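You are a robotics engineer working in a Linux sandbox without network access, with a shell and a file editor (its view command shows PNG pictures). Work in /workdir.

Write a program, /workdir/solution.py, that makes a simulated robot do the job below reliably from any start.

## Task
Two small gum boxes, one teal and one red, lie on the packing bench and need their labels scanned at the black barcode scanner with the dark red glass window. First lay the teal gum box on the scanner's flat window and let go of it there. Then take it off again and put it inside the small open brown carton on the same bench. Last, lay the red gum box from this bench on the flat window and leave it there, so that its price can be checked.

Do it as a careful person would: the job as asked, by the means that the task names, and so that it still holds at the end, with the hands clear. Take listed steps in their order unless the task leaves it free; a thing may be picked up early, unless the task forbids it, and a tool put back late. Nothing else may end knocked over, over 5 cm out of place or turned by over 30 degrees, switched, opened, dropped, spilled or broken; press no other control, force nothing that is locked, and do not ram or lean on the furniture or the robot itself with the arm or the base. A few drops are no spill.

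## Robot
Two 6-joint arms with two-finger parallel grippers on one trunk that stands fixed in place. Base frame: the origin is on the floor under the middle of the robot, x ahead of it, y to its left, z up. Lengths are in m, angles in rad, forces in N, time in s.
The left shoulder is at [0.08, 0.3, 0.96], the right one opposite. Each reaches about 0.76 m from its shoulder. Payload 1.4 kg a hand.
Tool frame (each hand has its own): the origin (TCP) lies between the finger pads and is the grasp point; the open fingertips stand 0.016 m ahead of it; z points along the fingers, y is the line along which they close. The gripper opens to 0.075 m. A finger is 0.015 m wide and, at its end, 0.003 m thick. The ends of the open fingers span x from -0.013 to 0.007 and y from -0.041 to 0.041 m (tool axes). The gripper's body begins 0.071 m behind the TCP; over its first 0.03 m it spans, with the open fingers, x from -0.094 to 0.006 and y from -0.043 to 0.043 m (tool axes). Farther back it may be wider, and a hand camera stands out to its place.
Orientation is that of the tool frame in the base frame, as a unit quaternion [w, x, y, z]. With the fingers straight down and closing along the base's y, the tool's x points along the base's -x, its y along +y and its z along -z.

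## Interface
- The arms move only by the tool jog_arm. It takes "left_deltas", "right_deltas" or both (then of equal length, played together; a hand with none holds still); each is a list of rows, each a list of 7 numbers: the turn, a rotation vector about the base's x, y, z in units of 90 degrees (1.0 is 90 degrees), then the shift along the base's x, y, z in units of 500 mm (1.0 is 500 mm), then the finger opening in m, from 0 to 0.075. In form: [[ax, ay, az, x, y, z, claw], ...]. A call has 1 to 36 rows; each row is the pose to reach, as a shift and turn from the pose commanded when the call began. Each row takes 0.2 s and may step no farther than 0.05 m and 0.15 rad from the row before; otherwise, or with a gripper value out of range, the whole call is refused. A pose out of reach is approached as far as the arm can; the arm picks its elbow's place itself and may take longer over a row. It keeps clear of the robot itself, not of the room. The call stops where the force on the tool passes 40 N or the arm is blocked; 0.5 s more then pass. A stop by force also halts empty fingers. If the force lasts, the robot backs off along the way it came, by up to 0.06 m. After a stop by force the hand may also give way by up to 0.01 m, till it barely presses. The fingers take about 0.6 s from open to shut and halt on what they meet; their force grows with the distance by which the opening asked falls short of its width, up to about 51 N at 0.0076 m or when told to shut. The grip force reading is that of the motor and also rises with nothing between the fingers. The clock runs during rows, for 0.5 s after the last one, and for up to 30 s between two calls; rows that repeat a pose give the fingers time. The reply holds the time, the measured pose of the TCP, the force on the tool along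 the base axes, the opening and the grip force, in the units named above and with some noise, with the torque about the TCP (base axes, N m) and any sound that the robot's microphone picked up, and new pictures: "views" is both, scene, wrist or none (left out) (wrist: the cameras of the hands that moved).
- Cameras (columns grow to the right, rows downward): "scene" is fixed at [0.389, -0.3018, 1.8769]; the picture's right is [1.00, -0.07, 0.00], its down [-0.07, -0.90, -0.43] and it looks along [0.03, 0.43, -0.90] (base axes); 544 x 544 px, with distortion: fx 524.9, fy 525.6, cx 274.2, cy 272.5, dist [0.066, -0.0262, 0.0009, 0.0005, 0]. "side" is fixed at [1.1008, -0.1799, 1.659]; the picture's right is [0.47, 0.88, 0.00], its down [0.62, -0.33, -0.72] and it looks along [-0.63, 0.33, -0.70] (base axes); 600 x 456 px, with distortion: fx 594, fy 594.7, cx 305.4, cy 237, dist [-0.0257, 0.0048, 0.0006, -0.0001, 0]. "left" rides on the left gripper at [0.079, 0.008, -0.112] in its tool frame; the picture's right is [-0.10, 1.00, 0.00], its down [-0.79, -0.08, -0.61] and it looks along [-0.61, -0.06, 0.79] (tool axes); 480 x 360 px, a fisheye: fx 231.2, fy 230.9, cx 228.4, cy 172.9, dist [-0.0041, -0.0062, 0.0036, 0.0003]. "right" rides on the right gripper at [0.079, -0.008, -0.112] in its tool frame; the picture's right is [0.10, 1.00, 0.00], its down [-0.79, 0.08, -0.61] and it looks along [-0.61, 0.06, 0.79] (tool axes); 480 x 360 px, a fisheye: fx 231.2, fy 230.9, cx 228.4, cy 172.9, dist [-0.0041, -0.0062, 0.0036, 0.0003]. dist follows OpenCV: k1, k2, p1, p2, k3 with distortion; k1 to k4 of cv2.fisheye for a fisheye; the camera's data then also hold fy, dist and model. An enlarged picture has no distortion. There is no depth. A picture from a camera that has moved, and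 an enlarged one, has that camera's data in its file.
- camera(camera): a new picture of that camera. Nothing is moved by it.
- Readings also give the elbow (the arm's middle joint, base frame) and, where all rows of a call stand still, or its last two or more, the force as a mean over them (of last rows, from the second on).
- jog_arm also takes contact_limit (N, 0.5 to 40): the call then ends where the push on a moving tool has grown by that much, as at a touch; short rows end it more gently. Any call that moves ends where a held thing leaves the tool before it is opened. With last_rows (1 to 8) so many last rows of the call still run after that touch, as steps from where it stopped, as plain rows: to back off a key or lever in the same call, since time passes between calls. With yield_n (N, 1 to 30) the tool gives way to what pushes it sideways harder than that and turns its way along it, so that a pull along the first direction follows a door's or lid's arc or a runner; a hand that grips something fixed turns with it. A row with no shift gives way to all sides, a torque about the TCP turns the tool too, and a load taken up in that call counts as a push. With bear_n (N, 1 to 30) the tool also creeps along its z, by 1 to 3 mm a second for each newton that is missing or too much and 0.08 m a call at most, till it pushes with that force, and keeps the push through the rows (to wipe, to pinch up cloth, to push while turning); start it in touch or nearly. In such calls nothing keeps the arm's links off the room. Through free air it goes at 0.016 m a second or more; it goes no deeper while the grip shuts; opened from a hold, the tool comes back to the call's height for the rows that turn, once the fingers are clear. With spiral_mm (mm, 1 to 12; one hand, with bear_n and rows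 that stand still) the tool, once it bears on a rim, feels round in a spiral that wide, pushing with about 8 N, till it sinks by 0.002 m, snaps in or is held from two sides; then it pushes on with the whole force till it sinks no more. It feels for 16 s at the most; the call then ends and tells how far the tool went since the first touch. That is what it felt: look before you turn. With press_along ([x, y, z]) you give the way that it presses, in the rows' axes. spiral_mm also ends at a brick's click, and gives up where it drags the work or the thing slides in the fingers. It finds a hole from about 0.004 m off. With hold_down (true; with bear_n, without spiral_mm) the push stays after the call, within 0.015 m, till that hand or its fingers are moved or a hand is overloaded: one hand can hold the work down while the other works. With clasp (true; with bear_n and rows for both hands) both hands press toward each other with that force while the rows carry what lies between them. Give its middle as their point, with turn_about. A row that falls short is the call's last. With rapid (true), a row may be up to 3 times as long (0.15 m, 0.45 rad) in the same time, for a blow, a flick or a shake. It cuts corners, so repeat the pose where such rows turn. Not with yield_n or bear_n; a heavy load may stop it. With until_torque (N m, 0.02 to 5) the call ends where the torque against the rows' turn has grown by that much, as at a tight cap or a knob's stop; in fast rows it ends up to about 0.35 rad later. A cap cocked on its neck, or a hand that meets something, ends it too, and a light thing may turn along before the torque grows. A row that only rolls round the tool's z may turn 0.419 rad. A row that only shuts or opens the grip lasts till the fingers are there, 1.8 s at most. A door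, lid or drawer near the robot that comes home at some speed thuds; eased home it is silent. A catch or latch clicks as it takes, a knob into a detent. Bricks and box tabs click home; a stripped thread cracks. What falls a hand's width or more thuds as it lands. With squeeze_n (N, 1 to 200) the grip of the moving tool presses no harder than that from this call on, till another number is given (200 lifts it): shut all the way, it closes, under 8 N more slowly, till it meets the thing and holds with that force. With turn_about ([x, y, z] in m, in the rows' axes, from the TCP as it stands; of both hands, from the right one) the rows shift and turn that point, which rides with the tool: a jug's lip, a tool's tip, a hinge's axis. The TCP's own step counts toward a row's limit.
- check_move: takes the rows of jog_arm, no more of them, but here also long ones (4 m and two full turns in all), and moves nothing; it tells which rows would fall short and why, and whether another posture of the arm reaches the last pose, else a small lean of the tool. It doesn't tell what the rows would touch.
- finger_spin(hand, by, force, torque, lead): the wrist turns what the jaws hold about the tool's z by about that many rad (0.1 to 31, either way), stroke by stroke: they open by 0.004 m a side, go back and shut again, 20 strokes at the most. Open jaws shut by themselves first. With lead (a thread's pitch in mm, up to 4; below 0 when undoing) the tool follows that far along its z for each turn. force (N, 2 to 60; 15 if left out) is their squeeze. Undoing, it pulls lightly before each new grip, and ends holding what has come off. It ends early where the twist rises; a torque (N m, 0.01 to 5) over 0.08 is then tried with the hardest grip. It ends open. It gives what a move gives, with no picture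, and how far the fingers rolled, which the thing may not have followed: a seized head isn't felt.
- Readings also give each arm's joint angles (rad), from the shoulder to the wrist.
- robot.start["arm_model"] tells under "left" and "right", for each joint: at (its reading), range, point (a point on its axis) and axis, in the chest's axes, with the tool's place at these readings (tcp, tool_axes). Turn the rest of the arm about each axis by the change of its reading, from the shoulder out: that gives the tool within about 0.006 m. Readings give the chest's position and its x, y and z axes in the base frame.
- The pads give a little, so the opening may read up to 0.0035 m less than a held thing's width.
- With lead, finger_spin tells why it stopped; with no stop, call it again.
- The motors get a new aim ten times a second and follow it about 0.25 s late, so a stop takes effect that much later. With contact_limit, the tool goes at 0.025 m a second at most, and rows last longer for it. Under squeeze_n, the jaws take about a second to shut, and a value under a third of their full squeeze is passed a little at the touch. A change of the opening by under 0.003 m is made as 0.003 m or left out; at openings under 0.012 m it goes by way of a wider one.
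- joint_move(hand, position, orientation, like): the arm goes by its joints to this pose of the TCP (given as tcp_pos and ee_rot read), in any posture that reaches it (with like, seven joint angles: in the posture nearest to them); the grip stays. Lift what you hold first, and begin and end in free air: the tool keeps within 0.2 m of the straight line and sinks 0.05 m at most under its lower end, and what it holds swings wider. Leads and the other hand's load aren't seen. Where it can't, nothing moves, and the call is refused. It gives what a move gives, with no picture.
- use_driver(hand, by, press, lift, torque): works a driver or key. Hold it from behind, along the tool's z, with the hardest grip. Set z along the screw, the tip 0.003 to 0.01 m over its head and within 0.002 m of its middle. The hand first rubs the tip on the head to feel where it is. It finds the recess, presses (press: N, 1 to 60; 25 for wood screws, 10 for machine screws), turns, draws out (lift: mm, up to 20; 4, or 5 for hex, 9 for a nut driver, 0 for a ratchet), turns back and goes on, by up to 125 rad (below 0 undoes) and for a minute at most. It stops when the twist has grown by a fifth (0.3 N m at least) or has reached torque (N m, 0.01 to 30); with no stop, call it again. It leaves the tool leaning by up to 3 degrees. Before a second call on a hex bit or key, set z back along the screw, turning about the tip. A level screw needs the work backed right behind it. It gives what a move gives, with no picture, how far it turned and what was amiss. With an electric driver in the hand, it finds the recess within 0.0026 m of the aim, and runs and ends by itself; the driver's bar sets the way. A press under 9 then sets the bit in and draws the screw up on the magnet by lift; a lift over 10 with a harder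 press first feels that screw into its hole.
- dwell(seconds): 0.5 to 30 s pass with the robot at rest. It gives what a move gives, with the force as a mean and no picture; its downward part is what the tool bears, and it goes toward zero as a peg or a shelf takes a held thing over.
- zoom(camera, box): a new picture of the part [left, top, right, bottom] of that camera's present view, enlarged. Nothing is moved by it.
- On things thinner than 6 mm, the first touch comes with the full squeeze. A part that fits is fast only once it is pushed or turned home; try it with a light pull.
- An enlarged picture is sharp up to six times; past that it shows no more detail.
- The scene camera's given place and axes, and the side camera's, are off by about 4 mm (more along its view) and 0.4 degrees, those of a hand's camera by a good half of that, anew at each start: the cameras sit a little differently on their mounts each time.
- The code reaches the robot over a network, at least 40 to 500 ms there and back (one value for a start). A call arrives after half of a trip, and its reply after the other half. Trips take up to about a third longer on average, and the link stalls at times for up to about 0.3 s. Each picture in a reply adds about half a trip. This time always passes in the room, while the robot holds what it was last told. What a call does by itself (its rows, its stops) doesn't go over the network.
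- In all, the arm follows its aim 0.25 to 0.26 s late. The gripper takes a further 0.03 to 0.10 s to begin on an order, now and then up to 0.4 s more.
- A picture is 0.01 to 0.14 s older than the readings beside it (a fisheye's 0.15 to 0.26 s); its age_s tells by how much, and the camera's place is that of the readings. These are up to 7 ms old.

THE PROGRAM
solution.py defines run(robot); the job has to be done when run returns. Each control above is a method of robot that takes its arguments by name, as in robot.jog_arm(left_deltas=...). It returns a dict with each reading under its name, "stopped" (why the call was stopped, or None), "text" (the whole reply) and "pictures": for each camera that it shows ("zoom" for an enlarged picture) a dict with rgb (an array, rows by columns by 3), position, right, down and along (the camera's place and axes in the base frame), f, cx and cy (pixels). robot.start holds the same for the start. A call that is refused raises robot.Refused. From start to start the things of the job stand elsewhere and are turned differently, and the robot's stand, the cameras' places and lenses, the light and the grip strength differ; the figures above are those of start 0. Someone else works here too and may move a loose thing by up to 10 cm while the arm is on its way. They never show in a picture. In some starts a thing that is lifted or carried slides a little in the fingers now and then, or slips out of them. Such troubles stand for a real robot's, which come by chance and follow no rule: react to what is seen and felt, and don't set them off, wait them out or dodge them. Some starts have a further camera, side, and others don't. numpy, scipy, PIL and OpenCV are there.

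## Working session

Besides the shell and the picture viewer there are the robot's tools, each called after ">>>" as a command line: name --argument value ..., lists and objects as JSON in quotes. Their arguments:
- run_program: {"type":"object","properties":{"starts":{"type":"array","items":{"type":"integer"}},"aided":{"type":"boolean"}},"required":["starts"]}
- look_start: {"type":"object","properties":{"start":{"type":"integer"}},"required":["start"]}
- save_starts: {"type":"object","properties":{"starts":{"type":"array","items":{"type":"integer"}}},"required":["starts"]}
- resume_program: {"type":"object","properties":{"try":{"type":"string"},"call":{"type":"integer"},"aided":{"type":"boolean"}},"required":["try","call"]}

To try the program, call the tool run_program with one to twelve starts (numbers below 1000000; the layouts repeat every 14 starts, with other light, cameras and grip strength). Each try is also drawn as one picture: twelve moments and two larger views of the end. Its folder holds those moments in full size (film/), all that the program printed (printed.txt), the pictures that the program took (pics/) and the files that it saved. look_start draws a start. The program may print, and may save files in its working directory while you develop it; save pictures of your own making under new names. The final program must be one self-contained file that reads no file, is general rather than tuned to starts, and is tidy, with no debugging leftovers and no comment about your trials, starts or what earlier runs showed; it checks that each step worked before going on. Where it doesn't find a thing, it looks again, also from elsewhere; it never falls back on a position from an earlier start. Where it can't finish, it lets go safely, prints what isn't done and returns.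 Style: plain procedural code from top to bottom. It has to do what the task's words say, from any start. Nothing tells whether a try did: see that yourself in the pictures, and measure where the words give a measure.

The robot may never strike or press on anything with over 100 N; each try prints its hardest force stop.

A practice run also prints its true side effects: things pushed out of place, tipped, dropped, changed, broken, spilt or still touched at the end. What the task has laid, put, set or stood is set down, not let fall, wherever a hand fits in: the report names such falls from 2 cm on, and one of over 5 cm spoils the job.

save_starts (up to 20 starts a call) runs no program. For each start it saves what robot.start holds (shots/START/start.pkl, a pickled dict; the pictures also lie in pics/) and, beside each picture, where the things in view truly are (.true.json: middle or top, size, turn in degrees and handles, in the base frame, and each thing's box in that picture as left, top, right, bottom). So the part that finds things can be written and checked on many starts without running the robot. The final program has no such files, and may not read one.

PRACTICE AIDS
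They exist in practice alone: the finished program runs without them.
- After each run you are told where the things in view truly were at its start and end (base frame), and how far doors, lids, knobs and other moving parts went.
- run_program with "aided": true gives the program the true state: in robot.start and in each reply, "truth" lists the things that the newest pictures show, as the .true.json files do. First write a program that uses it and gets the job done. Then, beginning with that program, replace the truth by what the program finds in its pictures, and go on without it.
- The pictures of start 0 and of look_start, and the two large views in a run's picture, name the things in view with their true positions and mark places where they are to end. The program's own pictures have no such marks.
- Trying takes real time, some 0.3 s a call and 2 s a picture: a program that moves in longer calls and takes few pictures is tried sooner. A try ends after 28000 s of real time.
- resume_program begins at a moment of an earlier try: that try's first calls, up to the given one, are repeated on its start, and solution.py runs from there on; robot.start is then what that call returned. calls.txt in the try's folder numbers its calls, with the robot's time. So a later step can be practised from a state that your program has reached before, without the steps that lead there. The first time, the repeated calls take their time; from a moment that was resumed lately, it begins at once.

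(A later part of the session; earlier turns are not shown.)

```bash
cd /workdir; grep -v "^      t=" runs/013_start28/dbg.txt | grep "PLAN\|LOOK\|red:\|teal:\|^The" | cut -c1-190 | sed 's/| ord[^|]*//g' | head -70 | tail -42; n=$(grep -n "PLAN red" runs/013_start28/dbg.txt | head -1 | cut -d: -f1); sed -n "$n,+62p" runs/013_start28/dbg.txt | grep -v "LOOK\|^   [a-z]" | cut -c1-120
```

```text
   LOOK #15 [388 114 885] 51 h0.04 s0.90 t-0.54 slant [ 1.8 -0.9  0. ] shift [2 0 1] 0  truth gum [389 107 880] -130/90 | gum [660 236 899] -169/39 
The right hand stopped: stopped in row 8 (right hand): the held thing left the tool; the commanded pose is now the measured one
   teal: [393 102 880] 64 h0.04 s0.91 t-0.37 
   red: [664 245 875] 16 h0.03 s0.83 t1.13 
PLAN teal right bench->carton cost 1.3 s 0.012 pick 64/24 prsl [0. 0. 0. 0.] put [520 -45 883] 74/24
   LOOK #17 [391 105 884] 63 h0.04 s0.88 t-0.57 slant [ 2.6 -1.1 -0. ] shift [-2 -1 -2] -1  truth gum [393  99 880] -118/90 | gum [660 236 899] -169/39 
   LOOK #18 [392 105 885] 63 h0.04 s0.88 t-0.50 slant [ 2.7 -0.8  0. ] shift [1 0 1] -0  truth gum [393  99 880] -118/90 | gum [660 236 899] -169/39 
   LOOK #19 [533 -37 964] 165 h0.1 s0.85 t-0.33 slant [ 2.1 -2.9  0. ] shift [ 1 -1  2] 1  truth gum [ 518  -45 1008] -106/99 | gum [660 236 899] -169/39 
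   LOOK #20 [528 -26 890] 74 h0.04 s0.67 t-0.60 slant [-2.8  0.6  0. ] shift [ 8 17  3] 0  truth gum [519 -46 884] -107/90 | gum [660 236 899] -169/39 
   teal: [519 -43 883] 73 h0.04 s0.93 t0.03 
   red: [664 245 875] 16 h0.03 s0.83 t1.13 
The teal box lies in the carton.
PLAN red left bench->scanner cost 6.2 s 0.024 pick 16/52 prsl [0. 0. 0. 0.] put [758 323 915] 5/64
   LOOK #22 [672 244 889] 17 h0.03 s0.78 t0.34 slant [-0.8  2.5  0. ] shift [ 9  1 14] 1  truth gum [519 -46 884] -107/90 | gum [660 236 899] -169/39 
   LOOK #23 [677 248 888] 18 h0.03 s0.78 t0.36 slant [-1.1  5.5  0. ] shift [ 5  3 -1] 1  truth gum [519 -46 884] -107/90 | gum [660 236 899] -169/39 
The red box did not come to rest where it should.
   LOOK #24 [682 257 902] 18 h0.03 s0.77 t0.85 slant [-1.4  0.8 -0. ] shift [ 5  9 14] 2  truth gum [519 -46 884] -107/90 | gum [649 245 896] -169/34 
   teal: [519 -43 883] 73 h0.04 s0.93 t0.02 
   red: [650 246 897] 11 h0.03 s0.90 t0.54 SLOPE [-35.   1.] 
PLAN red left bench->bench cost 8.3 s 0.012 pick 11/16 prsl [-35.   1.   0.   0.] put [560 260 875] 0/16
   LOOK #27 [668 248 908] 13 h0.03 s0.78 t0.50 slant [-0.  1.  0.] SLOPE [-35.   1.] shift [ 5 -1 -2] 2  truth gum [519 -46 884] -107/90 | gum [649 245 896] -169/34
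   LOOK #28 [666 247 908] 13 h0.03 s0.77 t0.76 slant [ 0.1  0.4 -0. ] SLOPE [-35.   1.] shift [-1 -1  0] 0  truth gum [519 -46 884] -107/90 | gum [649 245 896] -169
The fingers don't get round the red box.
   teal: [519 -43 883] 73 h0.04 s0.93 t0.02 
   red: [649 246 897] 11 h0.03 s0.90 t0.54 SLOPE [-35.   1.] 
PLAN red left bench->bench cost 8.4 s 0.012 pick 11/16 prsl [-35.   1.   0.   0.] put [560 280 875] 0/16
   LOOK #31 [666 249 907] 13 h0.03 s0.78 t0.61 slant [-0.1  0.9  0. ] SLOPE [-35.   1.] shift [ 0  1 -1] 2  truth gum [519 -46 884] -107/90 | gum [649 245 896] -169
   LOOK #32 [667 248 907] 13 h0.03 s0.78 t0.56 slant [-0.1  0.4 -0. ] SLOPE [-35.   1.] shift [ 0 -1  0] -0  truth gum [519 -46 884] -107/90 | gum [649 245 896] -16
The fingers don't get round the red box.
   teal: [519 -43 883] 73 h0.04 s0.93 t0.02 
   red: [650 246 897] 11 h0.03 s0.90 t0.55 SLOPE [-35.   1.] 
PLAN red left bench->bench cost 8.4 s 0.012 pick 11/16 prsl [-35.   1.   0.   0.] put [560 280 875] 0/16
   LOOK #35 [669 250 907] 12 h0.03 s0.77 t0.80 slant [-1.   0.8 -0. ] SLOPE [-35.   1.] shift [3 1 0] 2  truth gum [519 -46 884] -107/90 | gum [649 245 896] -169/34
   LOOK #36 [668 249 907] 13 h0.03 s0.77 t0.63 slant [-0.3  0.5  0. ] SLOPE [-35.   1.] shift [-1 -1  0] 1  truth gum [519 -46 884] -107/90 | gum [649 245 896] -169
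The fingers don't get round the red box.
   teal: [519 -43 883] 73 h0.04 s0.93 t0.03 
   red: [649 246 897] 11 h0.03 s0.90 t0.54 SLOPE [-35.   1.] 
PLAN red left bench->bench cost 8.4 s 0.012 pick 11/16 prsl [-35.   1.   0.   0.] put [540 260 875] 0/16
   LOOK #39 [670 249 908] 12 h0.03 s0.77 t0.51 slant [-0.7  0.7 -0. ] SLOPE [-35.   1.] shift [2 0 1] 1  truth gum [519 -46 884] -107/90 | gum [649 245 896] -169/34
   LOOK #40 [668 248 907] 13 h0.03 s0.77 t1.16 slant [ 0.1  0.5 -0. ] SLOPE [-35.   1.] shift [-2 -1 -1] 1  truth gum [519 -46 884] -107/90 | gum [649 245 896] -169
The fingers don't get round the red box.
   teal: [519 -43 883] 73 h0.04 s0.93 t0.02 
PLAN red left bench->scanner cost 6.2 s 0.024 pick 16/52 prsl [0. 0. 0. 0.] put [758 323 915] 5/64
      t=396 l n=20 aim [640 237 941] err [-1  0  8] z 949.3 rot [-0. -0.  1.] F [ 2. -0.  2.] w 74.9 f 0
      t=398 l n=3 aim [649 237 955] err [-3 -1  4] z 959.7 rot [ 0. -1.  1.] F [-6.  1. -1.] w 74.9 f 0
      t=399 l n=3 aim [654 240 954] err [-3 -4  4] z 958.0 rot [ 0. -1.  0.] F [-7.  1. -2.] w 74.9 f 0
      t=400 l n=2 aim [654 240 954] err [-3 -4  4] z 958.0 rot [ 0. -1.  0.] F [-8.  1. -1.] w 74.9 f 0
      t=403 l n=7 aim [654 240 894] err [ 0 -4  9] z 902.7 rot [ 0. -1.  1.] F [ 1. -1.  2.] w 74.9 f 0
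      t=404 l n=2 aim [654 243 887] err [ 0 -2  8] z 894.9 rot [ 0. -1.  1.] F [-1. -0.  1.] w 74.9 f 0
      t=408 l n=3 aim [654 243 887] err [ 0 -2  5] z 891.8 rot [ 0. -1.  1.] F [-1. -1.  2.] w 39.8 f 12
      t=410 l n=7 aim [654 240 954] err [ -4   0 -13] z 940.6 rot [0. 2. 1.] F [-2.  0. -3.] w 39.8 f 12
   PICK True
      t=412 l n=9 aim [763 323 984] err [-3 -2  3] z 986.4 rot [-0.  0.  1.] F [4. 1. 1.] w 39.8 f 12
      t=414 l n=5 aim [765 323 944] err [-5 -2 22] z 966.1 rot [ 0. -3.  1.] F [ 3. -0.  0.] w 39.8 f 12 TEXT t: 413.5 /
      t=415 l n=2 aim [765 323 940] err [-7 -2  6] z 946.0 rot [ 0. -2.  1.] F [14. -0. -1.] w 39.8 f 12
      t=416 l n=2 aim [765 323 936] err [-7 -2  8] z 944.6 rot [ 0. -2.  1.] F [ 6.  1. -1.] w 39.8 f 11
      t=417 l n=2 aim [765 323 932] err [-6 -2 10] z 942.0 rot [ 0. -2.  1.] F [ 7.  0. -1.] w 39.8 f 12
      t=418 l n=2 aim [765 323 928] err [-6 -2 10] z 938.6 rot [ 0. -2.  1.] F [ 6. -1. -0.] w 39.8 f 12
      t=419 l n=2 aim [765 323 924] err [-5 -2 14] z 938.6 rot [ 0. -3.  1.] F [5. 0. 0.] w 39.8 f 12
      t=420 l n=2 aim [765 323 920] err [-4 -2 18] z 938.7 rot [ 0. -3.  1.] F [9. 0. 1.] w 39.8 f 12
      t=422 l n=2 aim [765 323 916] err [-4 -1 22] z 938.3 rot [ 0. -4.  1.] F [ 3.  0. -0.] w 39.8 f 12
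      t=423 l n=3 aim [765 323 934] err [-5 -2 30] z 964.7 rot [ 0. -4.  1.] F [ 4. -0.  0.] w 39.8 f 12
   LOWER True
The red box did not come to rest where it should.
      t=425 l n=6 aim [765 323 984] err [-6 -2  7] z 991.8 rot [-0. -2.  1.] F [14. -1.  1.] w 39.8 f 11
   PUT False
      t=427 l n=8 aim [654 241 954] err [-3  0 35] z 988.8 rot [ 1. -4.  1.] F [-2.  2.  0.] w 39.8 f 12
      t=429 l n=5 aim [654 241 914] err [-6  1 30] z 944.4 rot [ 1. -4.  1.] F [1. 0. 2.] w 39.8 f 12
      t=430 l n=2 aim [654 241 910] err [-5  1 34] z 943.7 rot [ 1. -4.  1.] F [-0.  0.  1.] w 39.8 f 12
      t=431 l n=2 aim [654 241 906] err [-6  1 31] z 937.5 rot [ 1. -4.  1.] F [0. 0. 1.] w 39.8 f 11
      t=432 l n=2 aim [654 241 902] err [-6  1 32] z 934.4 rot [ 1. -4.  1.] F [-1.  0.  1.] w 39.8 f 12
      t=434 l n=2 aim [654 241 898] err [-6  1 32] z 929.7 rot [ 1. -4.  1.] F [0. 1. 2.] w 39.8 f 12
      t=435 l n=2 aim [654 241 894] err [-5  0 33] z 927.5 rot [ 1. -4.  1.] F [1. 0. 1.] w 39.8 f 12
      t=436 l n=2 aim [654 241 890] err [-6  0 34] z 923.9 rot [ 1. -4.  1.] F [0. 0. 1.] w 39.8 f 12
      t=437 l n=2 aim [654 241 886] err [-5  0 34] z 920.5 rot [ 1. -4.  1.] F [1. 0. 1.] w 39.8 f 12
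      t=438 l n=2 aim [654 241 882] err [-5  0 33] z 915.1 rot [ 1. -4.  1.] F [ 3. -0.  1.] w 39.8 f 12
      t=439 l n=2 aim [654 241 878] err [-5  0 32] z 910.5 rot [ 1. -4.  1.] F [ 0. -0.  1.] w 39.8 f 12
      t=440 l n=2 aim [654 241 874] err [-5  0 32] z 906.5 rot [ 1. -4.  1.] F [0. 0. 1.] w 39.8 f 11
      t=442 l n=2 aim [654 241 870] err [-5 -1 32] z 902.0 rot [ 1. -4.  1.] F [1. 0. 2.] w 39.8 f 11
      t=443 l n=2 aim [654 241 866] err [-5 -1 33] z 899.3 rot [ 1. -4.  1.] F [0. 1. 1.] w 39.8 f 11
      t=444 l n=2 aim [654 241 862] err [-6  0 33] z 894.6 rot [ 1. -4.  1.] F [-1.  0.  1.] w 39.8 f 12
      t=445 l n=2 aim [654 241 858] err [-4 -1 35] z 892.9 rot [ 1. -4.  1.] F [0. 0. 2.] w 39.8 f 12
      t=446 l n=2 aim [654 241 854] err [-3 -1 39] z 892.6 rot [ 1. -5.  1.] F [1. 0. 2.] w 39.8 f 11
      t=447 l n=2 aim [654 241 850] err [-1 -1 42] z 892.0 rot [ 1. -5.  1.] F [1. 1. 4.] w 39.8 f 11
      t=449 l n=5 aim [654 241 888] err [-7  0 13] z 901.1 rot [ 2. -2.  1.] F [-1.  1. -3.] w 39.8 f 12
   LOWER True
      t=451 l n=3 aim [654 241 888] err [-7  0 13] z 901.4 rot [ 1. -2.  1.] F [-2.  0. -2.] w 74.6 f 0
      t=453 l n=7 aim [654 241 954] err [-4 -1 17] z 971.4 rot [ 1. -3.  1.] F [-1.  1. -2.] w 74.6 f 0
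      t=454 l n=2 aim [654 241 954] err [-4 -1 17] z 971.5 rot [ 1. -3.  1.] F [ 0.  1. -2.] w 74.6 f 0
   PUT True
      t=456 l n=4 aim [ 654  241 1010] err [-4 -1 16] z 1026.4 rot [ 1. -3.  1.] F [ 4.  0. -0.] w 74.6 f 0
      t=461 l n=19 aim [ 260  460 1040] err [-1  0 26] z 1066.2 rot [ 3. -3.  1.] F [3. 1. 2.] w 74.6 f 0
SURVEY #26 True 
PLAN red left bench->bench cost 8.3 s 0.012 pick 11/16 prsl [-35.   1.   0.   0.] put [560 260 875] 0/16
      t=482 l n=20 aim [649 246 968] err [-5  0 32] z 999.7 rot [ 1. -4.  1.] F [ 3. -0.  2.] w 74.6 f 0
      t=483 l n=2 aim [655 245 966] err [-6  2 32] z 997.8 rot [ 1. -4.  1.] F [-5.  2. -1.] w 74.6 f 0
```

```bash
cd /workdir && wc -l dev/parts/*.py && cat dev/parts/10_head.py dev/parts/20_geo.py dev/parts/30_cam.py dev/parts/32_fit.py
```

```text
   54 dev/parts/10_head.py
   74 dev/parts/20_geo.py
   49 dev/parts/30_cam.py
  105 dev/parts/32_fit.py
  175 dev/parts/34_find.py
  103 dev/parts/40_kin.py
  224 dev/parts/50_plan.py
   85 dev/parts/60_move.py
   91 dev/parts/70_survey.py
  171 dev/parts/80_job.py
 1131 total
"""Scan two gum boxes: the teal one goes onto the scanner and then into the carton, the red one onto the scanner.

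The hands are parked and the fixed cameras find the things. One pick and place is planned, by way of the
bench where no single grip reaches both ends. The hand's camera corrects the grip, the box is lowered by
feel, and the bench is surveyed again to see what has come of it.
"""
import cv2
import numpy as np
from scipy.spatial.transform import Rotation

# The job, and how often each step may take up its box.
STEPS = (("teal", "scanner"), ("teal", "carton"), ("red", "scanner"))
ATTEMPTS = 10

# The things of the job (m).
BENCH_Z = 0.86
GUM = (0.085, 0.04, 0.03)
LYING = (GUM, (GUM[0], GUM[2], GUM[1]))
CARTON = (0.18, 0.17, 0.10)
CARTON_WALL = 0.003
GLASS = (0.14, 0.15)
GLASS_Z = 0.90
FLOORS = {"bench": BENCH_Z, "scanner": GLASS_Z, "carton": BENCH_Z + CARTON_WALL}

# Where things are searched, and the floor plan on which obstacles are kept (m).
SEARCH_X = (0.27, 0.92)
SEARCH_Y = 0.5
CELL = 0.004
PLAN_LOW = np.array([-0.2, -0.8])
PLAN_SHAPE = (325, 400)

# How much brightness, redness and blueness count toward an edge.
BY_COLOUR = (2.5, 6.0, 6.0)
BY_SHADE = (6.0, 4.0, 4.0)
REDNESS = {"teal": -1, "red": 1}

# Poses of the left hand, mirrored for the right: x, y, z, yaw and tilt.
PARKED = (0.26, 0.46, 1.04, 0.6, 0.1)
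LOOKOUTS = ((0.33, 0.16, 1.04, -0.5, 0.2), (0.46, 0.15, 1.04, -0.4, 0.4), (0.56, 0.22, 1.06, -0.1, 0.7))

# How a box is held: the fingers close across its width, tilt along its length and may sit back from its middle.
TILTS = np.radians([-8, 0, 8, 16, 24, 32, 40, 44, 48, 52, 55, 58, 61, 64, 67, 70])
SETBACKS = np.array([0.0, 0.012, 0.024, 0.031, 0.041])
SKEWS = np.radians([0, -8, 8, -16, 16, -25, 25])
LEANS = np.radians([0, -8, 8, -15, 15])
GRIP_DEPTH = 0.009
WIDE_OPEN = 0.075
PLAY = 0.016
SQUEEZE = 12.0
HOVER = 0.06
DETOUR_COST = 2.5

HANDS = ("left", "right")
UP = np.array([0.0, 0.0, 1.0])

# ---------------------------------------------------------------- geometry

def turn(axis, angle):
    """Rotation matrices about the x (0), y (1) or z (2) axis."""
    angle = np.asarray(angle, float)
    i, j = (axis + 1) % 3, (axis + 2) % 3
    matrix = np.zeros(angle.shape + (3, 3))
    matrix[..., axis, axis] = 1
    matrix[..., i, i] = matrix[..., j, j] = np.cos(angle)
    matrix[..., j, i] = np.sin(angle)
    matrix[..., i, j] = -np.sin(angle)
    return matrix


def attitude(yaw, pitch=0.0, roll=0.0):
    return turn(2, yaw) @ turn(1, pitch) @ turn(0, roll)


def axes_of(thing):
    """A thing's own axes. Only a box that leans on something has a slope (pitch and roll)."""
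    return attitude(thing["yaw"], *thing.get("slope", ()))


def half_height(box):
    return np.abs(axes_of(box)[2]) @ box["size"] / 2


def heading(yaw):
    return np.stack([np.cos(yaw), np.sin(yaw), np.zeros_like(yaw)], -1)


def wrap(angle, period=2 * np.pi):
    return (angle + period / 2) % period - period / 2


def lattice(*axes):
    """All combinations of the given values, one to a row."""
    return np.stack(np.meshgrid(*axes, indexing="ij"), -1).reshape(-1, len(axes))


def outline(thing, xs, ys, z=0.0):
    """The corners of a level rectangle given in a thing's own axes."""
    corners = np.array([[xs[0], ys[0], z], [xs[1], ys[0], z], [xs[1], ys[1], z], [xs[0], ys[1], z]])
    return thing["pos"] + corners @ turn(2, thing["yaw"]).T


def footprint(thing, grow=0.0):
    x, y = thing["size"][0] / 2 + grow, thing["size"][1] / 2 + grow
    return outline(thing, (-x, x), (-y, y))


def inset(thing, points):
    """How far points lie inside a thing's footprint (below 0: outside)."""
    local = (points - thing["pos"]) @ turn(2, thing["yaw"])
    return np.min(np.array(thing["size"][:2]) / 2 - np.abs(local[..., :2]), -1)


def cells(points):
    index = np.rint((points[..., :2] - PLAN_LOW) / CELL).astype(int)
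    return np.clip(index[..., 0], 0, PLAN_SHAPE[0] - 1), np.clip(index[..., 1], 0, PLAN_SHAPE[1] - 1)


def plan_mask(*polygons):
    mask = np.zeros(PLAN_SHAPE, np.uint8)
    for corners in polygons:
        index = np.rint((corners[:, 1::-1] - PLAN_LOW[::-1]) / CELL * 16).astype(np.int32)
        cv2.fillConvexPoly(mask, cv2.convexHull(index), 1, shift=4)
    return mask > 0


def distance_to(mask):
    return np.minimum(cv2.distanceTransform((~mask).astype(np.uint8), cv2.DIST_L2, 5) * CELL, 1.0)


# ---------------------------------------------------------------- pictures

def project(picture, points):
    """Pixels (column, row) of points in the base frame."""
    out = points - picture["position"]
    x, y, z = out @ picture["right"], out @ picture["down"], out @ picture["along"]
    k = picture.get("dist", np.zeros(5))
    if picture.get("model") == "fisheye":
        radius = np.hypot(x, y) + 1e-9
        angle = np.arctan2(radius, z)
        scale = angle * np.polyval([*k[::-1], 1], angle ** 2) / radius
        u, v = x * scale, y * scale
    else:
        x, y = np.clip(np.array([x, y]) / np.maximum(z, 1e-3), -1.2, 1.2)
        square = x * x + y * y
        scale = np.polyval([k[4], k[1], k[0], 1], square)
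        u = x * scale + 2 * k[2] * x * y + k[3] * (square + 2 * x * x)
        v = y * scale + 2 * k[3] * x * y + k[2] * (square + 2 * y * y)
    return np.stack([picture["f"] * u + picture["cx"], picture.get("fy", picture["f"]) * v + picture["cy"]], -1)


def tones(picture):
    """Each pixel as log brightness, redness and blueness."""
    red, green, blue = np.moveaxis(np.log(picture["rgb"].astype(np.float32) + 20), -1, 0)
    return np.stack([(red + green + blue) / 3, red - green, blue - green], -1)


def sample(image, pixels):
    """The image's values at a table of pixels."""
    pixels = pixels.astype(np.float32)
    return cv2.remap(image, pixels[..., 0], pixels[..., 1], cv2.INTER_LINEAR, borderMode=cv2.BORDER_REPLICATE)


def in_view(picture, pixels):
    rows, columns = picture["rgb"].shape[:2]
    return (pixels >= 0).all(-1) & (pixels <= (columns - 1, rows - 1)).all(-1)


def along_sight(picture, points, z):
    """Where the camera's lines of sight through points meet the height z."""
    out = points - picture["position"]
    return picture["position"] + out * (z - picture["position"][2]) / out[..., 2:]


def plan_points(z):
    index = lattice(np.arange(PLAN_SHAPE[0]), np.arange(PLAN_SHAPE[1]))
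    return np.column_stack([PLAN_LOW + CELL * index, np.full(len(index), z)]).reshape(*PLAN_SHAPE, 3)


# ---------------------------------------------------------------- fitting outlines

def find_rectangles(picture, z, size, weights, count):
    """The level rectangles of this size at height z whose four sides best follow edges in the picture."""
    step, half, middle = 0.0025, 220, np.array([0.58, 0.0])
    flat = lattice(np.arange(-half, half), np.arange(-half, half)).reshape(2 * half, 2 * half, 2) * step
    pixels = project(picture, np.dstack([middle + flat, np.full(flat.shape[:2], z)]))
    plan = sample(tones(picture) * np.float32(weights), pixels)
    a, b = np.rint(np.array(size[:2]) / 2 / step).astype(int)
    found = []
    for yaw in np.radians(np.arange(0, 180, 4)):
        where = flat @ turn(2, yaw)[:2, :2].T
        turned = sample(plan, where[..., ::-1] / step + half)
        across, along = (np.tanh(np.linalg.norm(cv2.Sobel(turned, -1, 1 - k, k), axis=-1) / 4) for k in (0, 1))
        long = cv2.dilate(cv2.blur(across - 0.7 * along, (1, 2 * a - 3)), np.ones((1, 3)))
        short = cv2.dilate(cv2.blur(along - 0.7 * across, (2 * b - 3, 1)), np.ones((3, 1)))
        sides = np.array([np.roll(long, b, 1), np.roll(long, -b, 1), np.roll(short, a, 0), np.roll(short, -a, 0)])
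        score = (sides.mean(0) + sides.min(0)) / 2
        peaks = (score == cv2.dilate(score, np.ones((7, 7)))) & (score > 0.15)
        found += [(value, *(middle + xy), yaw) for value, xy in zip(score[peaks], where[peaks])]
    best = []
    for _, x, y, yaw in sorted(found, reverse=True):
        pos = np.array([x, y, z])
        if (len(best) < count and SEARCH_X[0] < x < SEARCH_X[1] and abs(y) < SEARCH_Y
                and all(np.linalg.norm(pos - other["pos"]) > 0.012 for other in best)):
            best.append({"pos": pos, "yaw": yaw, "size": size})
    return best


def visible_edges(size, eye):
    """The edges of a box that are seen from eye, both in the box's own axes."""
    half = np.array(size) / 2
    edges = []
    for axis in range(3):
        i, j = (axis + 1) % 3, (axis + 2) % 3
        for a, b in lattice((-1, 1), (-1, 1)):
            if a * eye[i] > half[i] or b * eye[j] > half[j]:
                ends = np.zeros((2, 3))
                ends[:, axis], ends[:, i], ends[:, j] = (-1, 1), a, b
                edges.append(ends * half)
    return np.array(edges)


def rim_edges(size, z):
    corners = np.array([[-1, -1, 0], [1, -1, 0], [1, 1, 0], [-1, 1, 0]]) * [size[0] / 2, size[1] / 2, 0] + z * UP
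    return np.stack([corners, np.roll(corners, 1, 0)], 1)


def fit_edges(picture, edges, pos, rot, spread, weights):
    """Shift and turn a set of edges until they lie on edges in the picture.

    spread tells how far off the pose may be, in m along and rad about the base's axes.
    Gives the pose and the share of the edges that the picture bears out."""
    random = np.random.default_rng(0)
    image = tones(picture) * np.float32(weights)
    pieces = np.concatenate([np.linspace(a, b, 6 * max(3, int(np.linalg.norm(b - a) / 0.02)) + 2)[1:-1]
                             for a, b in edges]).reshape(-1, 6, 3)
    spread, change, support = np.array(spread), np.zeros(6), 0.0

    def pixels_at(delta):
        return project(picture, pos + delta[:3] + pieces @ (Rotation.from_rotvec(delta[3:]).as_matrix() @ rot).T)

    for scale in (1.0, 0.4, 0.15):
        pixels = pixels_at(change)
        tangent = pixels[:, -1] - pixels[:, 0]
        normal = tangent[:, ::-1] * (1, -1) / (np.linalg.norm(tangent, axis=1, keepdims=True) + 1e-9)
        slopes = np.stack([((pixels_at(change + delta).mean(1) - pixels.mean(1)) * normal).sum(1) * 100
                           for delta in np.diag(spread) / 100])
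        weight = np.sqrt(np.linalg.norm(tangent, axis=1)) * in_view(picture, pixels).all(1)
        if np.count_nonzero(weight) < 6:
            return pos, rot, 0.0
        weight /= weight.sum()
        reach = int(min(3 * scale * np.linalg.norm(slopes, axis=0).max() + 6, 200))
        offsets = np.arange(-reach - 1, reach + 2)
        lines = pixels[:, :, None] + normal[:, None, None] * offsets[:, None]
        profile = sample(cv2.GaussianBlur(image, (0, 0), 0.8), lines.reshape(-1, len(offsets), 2))
        jump = np.tanh(np.linalg.norm(profile[:, 2:] - profile[:, :-2], axis=-1))
        jump = jump.reshape(len(pieces), 6, -1).mean(1)
        tries = random.normal(0, scale, (4000, 6))
        for blur in np.geomspace(max(reach / 14, 1.0), 0.6, 9):
            table = cv2.GaussianBlur(cv2.dilate(jump, np.ones((1, 2 * int(blur) + 1))), (0, 0), blur, sigmaY=0.01)
            at = np.stack(np.broadcast_arrays(tries @ slopes + reach, np.arange(len(pieces))), -1)
            score = sample(table, at) @ weight - 0.006 * ((tries + change / spread) ** 2).sum(1)
            elite = tries[np.argsort(-score)[:80]]
            jitter = (elite[random.integers(80, size=2000)] - elite[random.integers(80, size=2000)]) * 0.5
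            tries = np.vstack([elite, elite[random.integers(80, size=2000)] + jitter])
        change = change + elite[0] * spread
        at = np.stack([elite[0] @ slopes + reach, np.arange(len(pieces))], -1)
        support = sample(cv2.dilate(jump, np.ones((1, 3))), at[None])[0] @ weight
    return pos + change[:3], Rotation.from_rotvec(change[3:]).as_matrix() @ rot, support


def fit_level(picture, thing, edges, weights, slack=0.004):
    """Refine the place and turn of a thing that stands level."""
    spread = [slack, slack, 1e-5, 1e-5, 1e-5, 2 * slack / thing["size"][0]]
    pos, rot, support = fit_edges(picture, edges, thing["pos"], turn(2, thing["yaw"]), spread, weights)
    return {**thing, "pos": pos, "yaw": np.arctan2(rot[1, 0], rot[0, 0]), "support": support}


def patch(picture, thing, xs, ys, z=0.0):
    """The tones at points on a level patch given in a thing's own axes."""
    points = thing["pos"] + lattice(xs, ys, (z,)) @ turn(2, thing["yaw"]).T
    return sample(tones(picture), project(picture, points)[None])[0]
```

```bash
cd /workdir && cat dev/parts/34_find.py dev/parts/40_kin.py
```

```text
# ---------------------------------------------------------------- finding the things

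def bench_tone(picture):
    """The tone of the bare bench, which fills most of the space between the hands."""
    pixels = project(picture, lattice(np.linspace(0.33, 0.67, 30), np.linspace(-0.17, 0.27, 30), (BENCH_Z,)))
    seen = sample(tones(picture), pixels[None])[0]
    if in_view(picture, pixels).any():
        seen = seen[in_view(picture, pixels)]
    return np.median(seen[seen[:, 0] >= np.percentile(seen[:, 0], 30)], 0)


def ring(picture, thing, grow):
    """The tones along a thing's outline, grown by some length."""
    x, y = np.array(thing["size"][:2]) / 2 + grow
    return np.vstack([patch(picture, thing, (-x, x), np.linspace(-y, y, 12)),
                      patch(picture, thing, np.linspace(-x, x, 12), (-y, y))])


def wooden(relative):
    """Whether tones, taken relative to the bench's, could be wood or card."""
    return (np.abs(relative[..., 1]) < 0.15) & (np.abs(relative[..., 2]) < 0.17) & (relative[..., 0] > -0.9)


def find_scanner(picture):
    """The flat glass: a dark red or gleaming rectangle in a black frame. Its x axis points at the tower."""
    wood = bench_tone(picture)
    for glass in find_rectangles(picture, GLASS_Z, GLASS, BY_SHADE, 15):
        frame, pane = ring(picture, glass, 0.01), ring(picture, glass, -0.015)
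        black = (frame[:, 0] < wood[0] - 0.15) & (frame[:, 2] > wood[2] + 0.1)
        lit = pane - np.median(frame, 0)
        if black.mean() > 0.7 and ((lit[:, 1] > 0.1) | (lit[:, 0] > 0.4)).mean() > 0.7:
            glass["yaw"] = wrap(glass["yaw"], np.pi / 2)
            return fit_level(picture, glass, rim_edges(GLASS, 0.0), BY_SHADE)
    return None


def carton_edges(eye):
    """The carton's rim and what is seen of its foot from eye, in its own axes from the middle of its mouth."""
    edges = []
    for axis, side in ((0, -1), (0, 1), (1, -1), (1, 1)):
        outside = side * eye[axis] > CARTON[axis] / 2
        ends = np.zeros((2, 3))
        ends[:, axis] = side * (CARTON[axis] / 2 - (0 if outside else CARTON_WALL))
        ends[:, 1 - axis] = np.array([-1, 1]) * (CARTON[1 - axis] / 2 - CARTON_WALL)
        edges.append(ends)
        foot = ends * np.where(np.arange(3) == axis, 1, 0.45) - CARTON[2] * UP
        through = foot + (eye - foot) * CARTON[2] / (eye[2] + CARTON[2])
        if outside or (np.abs(through[:, :2]) < np.array(CARTON[:2]) / 2).all():
            edges.append(foot)
    return np.array(edges)


def seen_from(picture, thing):
    return (picture["position"] - thing["pos"]) @ axes_of(thing)


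def find_carton(picture):
    """The carton, by its mouth: a rectangle of the right size with shaded brown card inside."""
    wood, fits = bench_tone(picture), []
    for mouth in find_rectangles(picture, BENCH_Z + CARTON[2], np.array(CARTON) - CARTON_WALL, BY_SHADE, 8):
        inside = ring(picture, mouth, -0.012) - wood
        brown = (np.abs(inside[:, 1] - 0.1) < 0.2) & (np.abs(inside[:, 2]) < 0.17)
        if brown.mean() > 0.7 and np.median(inside[:, 0]) < -0.15 and len(fits) < 4:
            for quarter in (0, np.pi / 2):
                guess = {**mouth, "yaw": mouth["yaw"] + quarter, "size": CARTON}
                fits.append(fit_level(picture, guess, carton_edges(seen_from(picture, guess)), BY_SHADE, 0.006))
    best = max(fits, key=lambda fit: fit["support"], default=None)
    return best if best and best["support"] > 0.45 else None


def scanner_deck(scanner):
    return {**scanner, "pos": scanner["pos"] + 0.03 * heading(scanner["yaw"]), "size": (0.25, 0.2)}


def place_under(world, point):
    """The name of what bears a box at this point."""
    if inset(scanner_deck(world["scanner"]), point) > 0 and point[2] > GLASS_Z + 0.01:
        return "scanner"
    return "carton" if inset(world["carton"], point) > 0 else "bench"


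def tint_of(picture, pos, rot, size):
    """How red (above 0) or teal (below 0) the strongest colour on a box's faces is."""
    image, half, eye = tones(picture), np.array(size) / 2, (picture["position"] - pos) @ rot
    tints = [0.0]
    for axis in np.flatnonzero(np.abs(eye) - half > 0.15 * np.linalg.norm(eye)):
        spans = [np.linspace(-0.75, 0.75, 9)] * 3
        spans[axis] = (np.sign(eye[axis]),)
        pixels = project(picture, pos + (lattice(*spans) * half) @ rot.T)
        tints.extend(np.percentile(sample(image, pixels[None])[0, :, 1], (20, 80)))
    return max(tints, key=abs)


def looks_like_gum(picture, box, wood):
    """Whether a box's top is printed like the gum's, and is not just a piece of some larger pack."""
    size = box["size"]
    face = patch(picture, box, *(np.linspace(-0.42, 0.42, 9) * side for side in size[:2]), size[2] / 2) - wood
    printed = (face[:, 2] > 0.1) & (face[:, 0] > -0.8)
    pale = printed & (face[:, 0] > -0.3) & (np.abs(face[:, 1] + 0.1) < 0.25)
    vivid = printed & (np.abs(face[:, 1]) > 0.45)
    around = ring(picture, box, 0.016) - wood
    alone = (wooden(around) | (around[:, 0] < -0.2)).mean() > 0.7 or box["pos"][2] > GLASS_Z
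    return printed.mean() > 0.7 and (pale.mean() > 0.25 or vivid.mean() > 0.5) and (alone or abs(box["tint"]) > 0.45)


def find_boxes(picture, world):
    """The gum boxes in a picture, taken to lie level, the surest first."""
    wood, found = bench_tone(picture), []
    for size in LYING:
        for top in find_rectangles(picture, BENCH_Z + size[2], size, BY_COLOUR, 10):
            on_deck = place_under(world, along_sight(picture, top["pos"], GLASS_Z + size[2])) == "scanner"
            floor = GLASS_Z if on_deck else FLOORS[place_under(world, top["pos"])]
            box = {**top, "pos": along_sight(picture, top["pos"], floor + size[2]) - size[2] / 2 * UP}
            box = fit_level(picture, box, visible_edges(size, seen_from(picture, box)), BY_COLOUR, 0.003)
            box["tint"] = tint_of(picture, box["pos"], axes_of(box), size)
            borne = floor > BENCH_Z or world["bench"][cells(box["pos"])]
            if box["support"] > 0.66 and borne and looks_like_gum(picture, box, wood):
                found.append(box)
    boxes = []
    for box in sorted(found, key=lambda box: -box["support"] - 0.04 * (box["size"] == GUM)):
        if all(inset(other, box["pos"]) < -0.01 for other in boxes):
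            boxes.append(box)
    return boxes


def fit_leaning(picture, box):
    """The box with its slope if, in an enlarged picture, it fits best with one end on the bench and one raised."""
    def resting(guess):
        return {**guess, "pos": along_sight(picture, guess["pos"], BENCH_Z + half_height(guess))}

    def refined(guess, spread):
        edges = visible_edges(guess["size"], seen_from(picture, guess))
        pos, rot, support = fit_edges(picture, edges, guess["pos"], axes_of(guess), spread, BY_COLOUR)
        yaw, *slope = Rotation.from_matrix(rot).as_euler("ZYX")
        return {**guess, "pos": pos, "yaw": yaw, "slope": slope, "support": support, "level": np.hypot(*slope) < 0.17}

    slopes = np.radians(lattice((-45, -22, 0, 22, 45), (-30, 0, 30)))
    rough = [refined(resting({**box, "size": size, "slope": slope}), (0.005, 0.005, 0.003, 0.15, 0.15, 0.12))
             for size in LYING for slope in slopes]
    rough.sort(key=lambda fit: -fit["support"])
    fine = [refined(guess, (0.002, 0.002, 0.005, 0.08, 0.08, 0.05)) for guess in (box, *map(resting, rough[:5]))]
    best = max(fine, key=lambda fit: fit["support"] + 0.03 * fit["level"])
    return box if best["level"] or best["support"] < 0.75 else resting(best)


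def shadow(picture, thing, top, grow):
    """The part of the bench that a thing of this height covers or hides in a picture."""
    corners = footprint(thing, grow) * (1, 1, 0)
    return np.vstack([along_sight(picture, corners + z * UP, BENCH_Z) for z in (BENCH_Z, top)])


def opened(mask, width):
    return cv2.morphologyEx(mask.astype(np.uint8), cv2.MORPH_OPEN, np.ones((width, width), np.uint8)) > 0


def map_bench(picture, world):
    """Floor plans of the bench's top, of its bare part in plain view, and of the other things that stand on it."""
    points = plan_points(BENCH_Z)
    pixels = project(picture, points)
    plan, seen = sample(tones(picture), pixels) - bench_tone(picture), in_view(picture, pixels)
    boxes = plan_mask(*(shadow(picture, box, box["pos"][2] + half_height(box), 0.01) for box in world["boxes"].values()))
    fixed = plan_mask(shadow(picture, world["carton"], BENCH_Z + CARTON[2], 0.008),
                      shadow(picture, scanner_deck(world["scanner"]), GLASS_Z, 0.008))
    wood = wooden(plan) & seen & ~fixed
    plain = opened(wood & (plan[..., 0] > -0.45) & (plan[..., 2] - plan[..., 1] < 0.1), 5)
    _, labels, stats, _ = cv2.connectedComponentsWithStats(plain.astype(np.uint8))
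    top = points[labels == 1 + stats[1:, cv2.CC_STAT_AREA].argmax()]
    within = (points[..., :2] > top[:, :2].min(0) + 0.015).all(-1)
    other = opened(within & ~wood & ~fixed & ~boxes, 3)
    count, labels = cv2.connectedComponents(other.astype(np.uint8))
    rough = cv2.morphologyEx(plan, cv2.MORPH_GRADIENT, np.ones((3, 3), np.uint8)) @ np.float32(BY_COLOUR) > 2.2
    clutter = other & ((np.bincount(labels[rough], minlength=count) > 12)[labels] | ~seen)
    clutter = ~opened(~clutter, 7)
    return {"bench": plan_mask(top), "bare": plan_mask(top) & ~clutter & ~fixed, "clutter": clutter}

# ---------------------------------------------------------------- the arms

def arm_geometry(start, hand):
    """Link lengths and joint ranges: swing, shoulder, elbow, wrist pitch, wrist bend, roll."""
    model = start["arm_model"][hand]
    point = np.array(model["point"]) + start["chest position"]
    roll_axis = np.array(model["axis"][6])
    wrist = point[6] + roll_axis * ((point[5] - point[6]) @ roll_axis)
    return {"base": np.array([point[0][0], point[0][1], point[1][2]]),
            "offset": np.hypot(*(point[1] - point[0])[:2]),
            "upper": np.linalg.norm(point[3] - point[1]),
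            "fore": np.linalg.norm(point[4] - point[3]),
            "palm": np.linalg.norm(wrist - point[4]),
            "wrist": np.array(model["tool_axes"]) @ (wrist - model["tcp"] - start["chest position"]),
            "low": np.array([-1.6, -0.7, -1.0, -1.29, -1.53, -2.05]),
            "high": np.array([1.6, 2.05, 2.8, 1.77, 1.53, 2.05]),
            "side": 1.0 if hand == "left" else -1.0}


def tool_rotation(yaw, tilt, lean=0.0):
    """Fingers that point down, tilted forward toward yaw and leaning sideways."""
    return turn(2, yaw) @ turn(0, lean) @ turn(1, np.pi - np.asarray(tilt))


def mirrored(arm, pose):
    x, y, z, yaw, tilt = pose
    return np.array([x, y * arm["side"], z]), tool_rotation(yaw * arm["side"], tilt)


def solve_joints(arm, pos, rot):
    """Joint angles for tool poses, and how far the arm is from being stretched (m)."""
    wrist = pos + rot @ arm["wrist"] - arm["base"]
    swing = np.arctan2(wrist[..., 1], wrist[..., 0])
    local = turn(2, -swing) @ rot
    pitch = np.arctan2(local[..., 0, 2], local[..., 2, 2]) % (2 * np.pi)
    bend = -np.arcsin(np.clip(local[..., 1, 2], -1, 1))
    roll = np.arctan2(local[..., 1, 0], local[..., 1, 1])
    ahead = np.hypot(wrist[..., 0], wrist[..., 1]) - arm["offset"] - arm["palm"] * np.sin(pitch)
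    above = wrist[..., 2] - arm["palm"] * np.cos(pitch)
    span, upper, fore = np.hypot(ahead, above), arm["upper"], arm["fore"]
    elbow = np.arccos(np.clip((span ** 2 - upper ** 2 - fore ** 2) / (2 * upper * fore), -1, 1))
    shoulder = np.arctan2(ahead, above) - np.arctan2(fore * np.sin(elbow), upper + fore * np.cos(elbow))
    return np.stack([swing, shoulder, elbow, pitch - shoulder - elbow, bend, roll], -1), upper + fore - span


def arm_pose(arm, joints):
    """Tool position and rotation for joint angles, and a chain of points through the arm's links."""
    swing = turn(2, joints[..., 0])
    chain = [arm["base"] + arm["offset"] * swing[..., 0]]
    for i, link in enumerate(("upper", "fore", "palm")):
        frame = swing @ turn(1, joints[..., 1:i + 2].sum(-1))
        root = chain[-1]
        chain += [root + part * arm[link] * frame[..., 2] for part in (0.25, 0.5, 0.75, 1.0)]
    rot = frame @ turn(0, joints[..., 4]) @ turn(2, joints[..., 5])
    pos = chain[-1] - rot @ arm["wrist"]
    chain.append(chain[-1] - 0.07 * frame[..., 0])
    return pos, rot, np.stack(chain, -2)


def joint_room(arm, joints):
    return np.minimum(joints - arm["low"], arm["high"] - joints).min(-1)


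def swings_up(arm, pos, rot, height):
    """Whether the tool has to lean outward to be raised by height."""
    joints, spare = solve_joints(arm, pos + height * UP, rot)
    return (spare < 0.02) | (joint_room(arm, joints) < 0.1)


def raised(arm, pos, rot, height, swing):
    """The pose straight above; with swing, turned as if the whole arm rose about the shoulder."""
    out = pos - arm["base"]
    azimuth = np.arctan2(out[..., 1], out[..., 0])
    angle = swing * 1.1 * height / np.hypot(out[..., 0], out[..., 1])
    return pos + np.multiply.outer(height, UP), turn(2, azimuth) @ turn(1, -angle) @ turn(2, -azimuth) @ rot


def above(arm, pose, height):
    return raised(arm, *pose, height, swings_up(arm, *pose, height))


def hand_shape(opening):
    """Balls (x, y, z, radius) in the tool frame that cover fingers, body and camera."""
    balls = []
    for side in (-1, 1):
        for part in (0.0, 0.25, 0.5, 0.75, 1.0):
            back, thick, z = -0.013 - 0.075 * part, 0.003 + 0.027 * part, 0.016 - 0.069 * part
            for x in np.linspace(back, 0.007, 2 + int(part * 5)):
                balls.append([x, side * (opening / 2 + thick), z, 0.0])
        balls += [[x, side * (opening / 2 + 0.03), -0.075, 0.0] for x in np.linspace(-0.088, 0.007, 4)]
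    balls += [[x, y, z, 0.004] for x, y, z in lattice((-0.09, 0.003), (-0.04, -0.013, 0.013, 0.04), (-0.075,))]
    balls += [[-0.044, 0.0, z, 0.035] for z in (-0.11, -0.14)]
    balls += [[x, 0.0, -0.12, 0.01] for x in np.linspace(0.0, 0.07, 6)]
    balls += [[0.086, y, -0.1215, 0.014] for y in (-0.008, 0.008)]
    return np.array(balls)


def box_shape(size):
    """Points along the lower edges of a box, from its middle."""
    x, y, z = np.array(size) / 2
    return lattice(np.linspace(-x, x, 6), (-y, y), (-z,))
```

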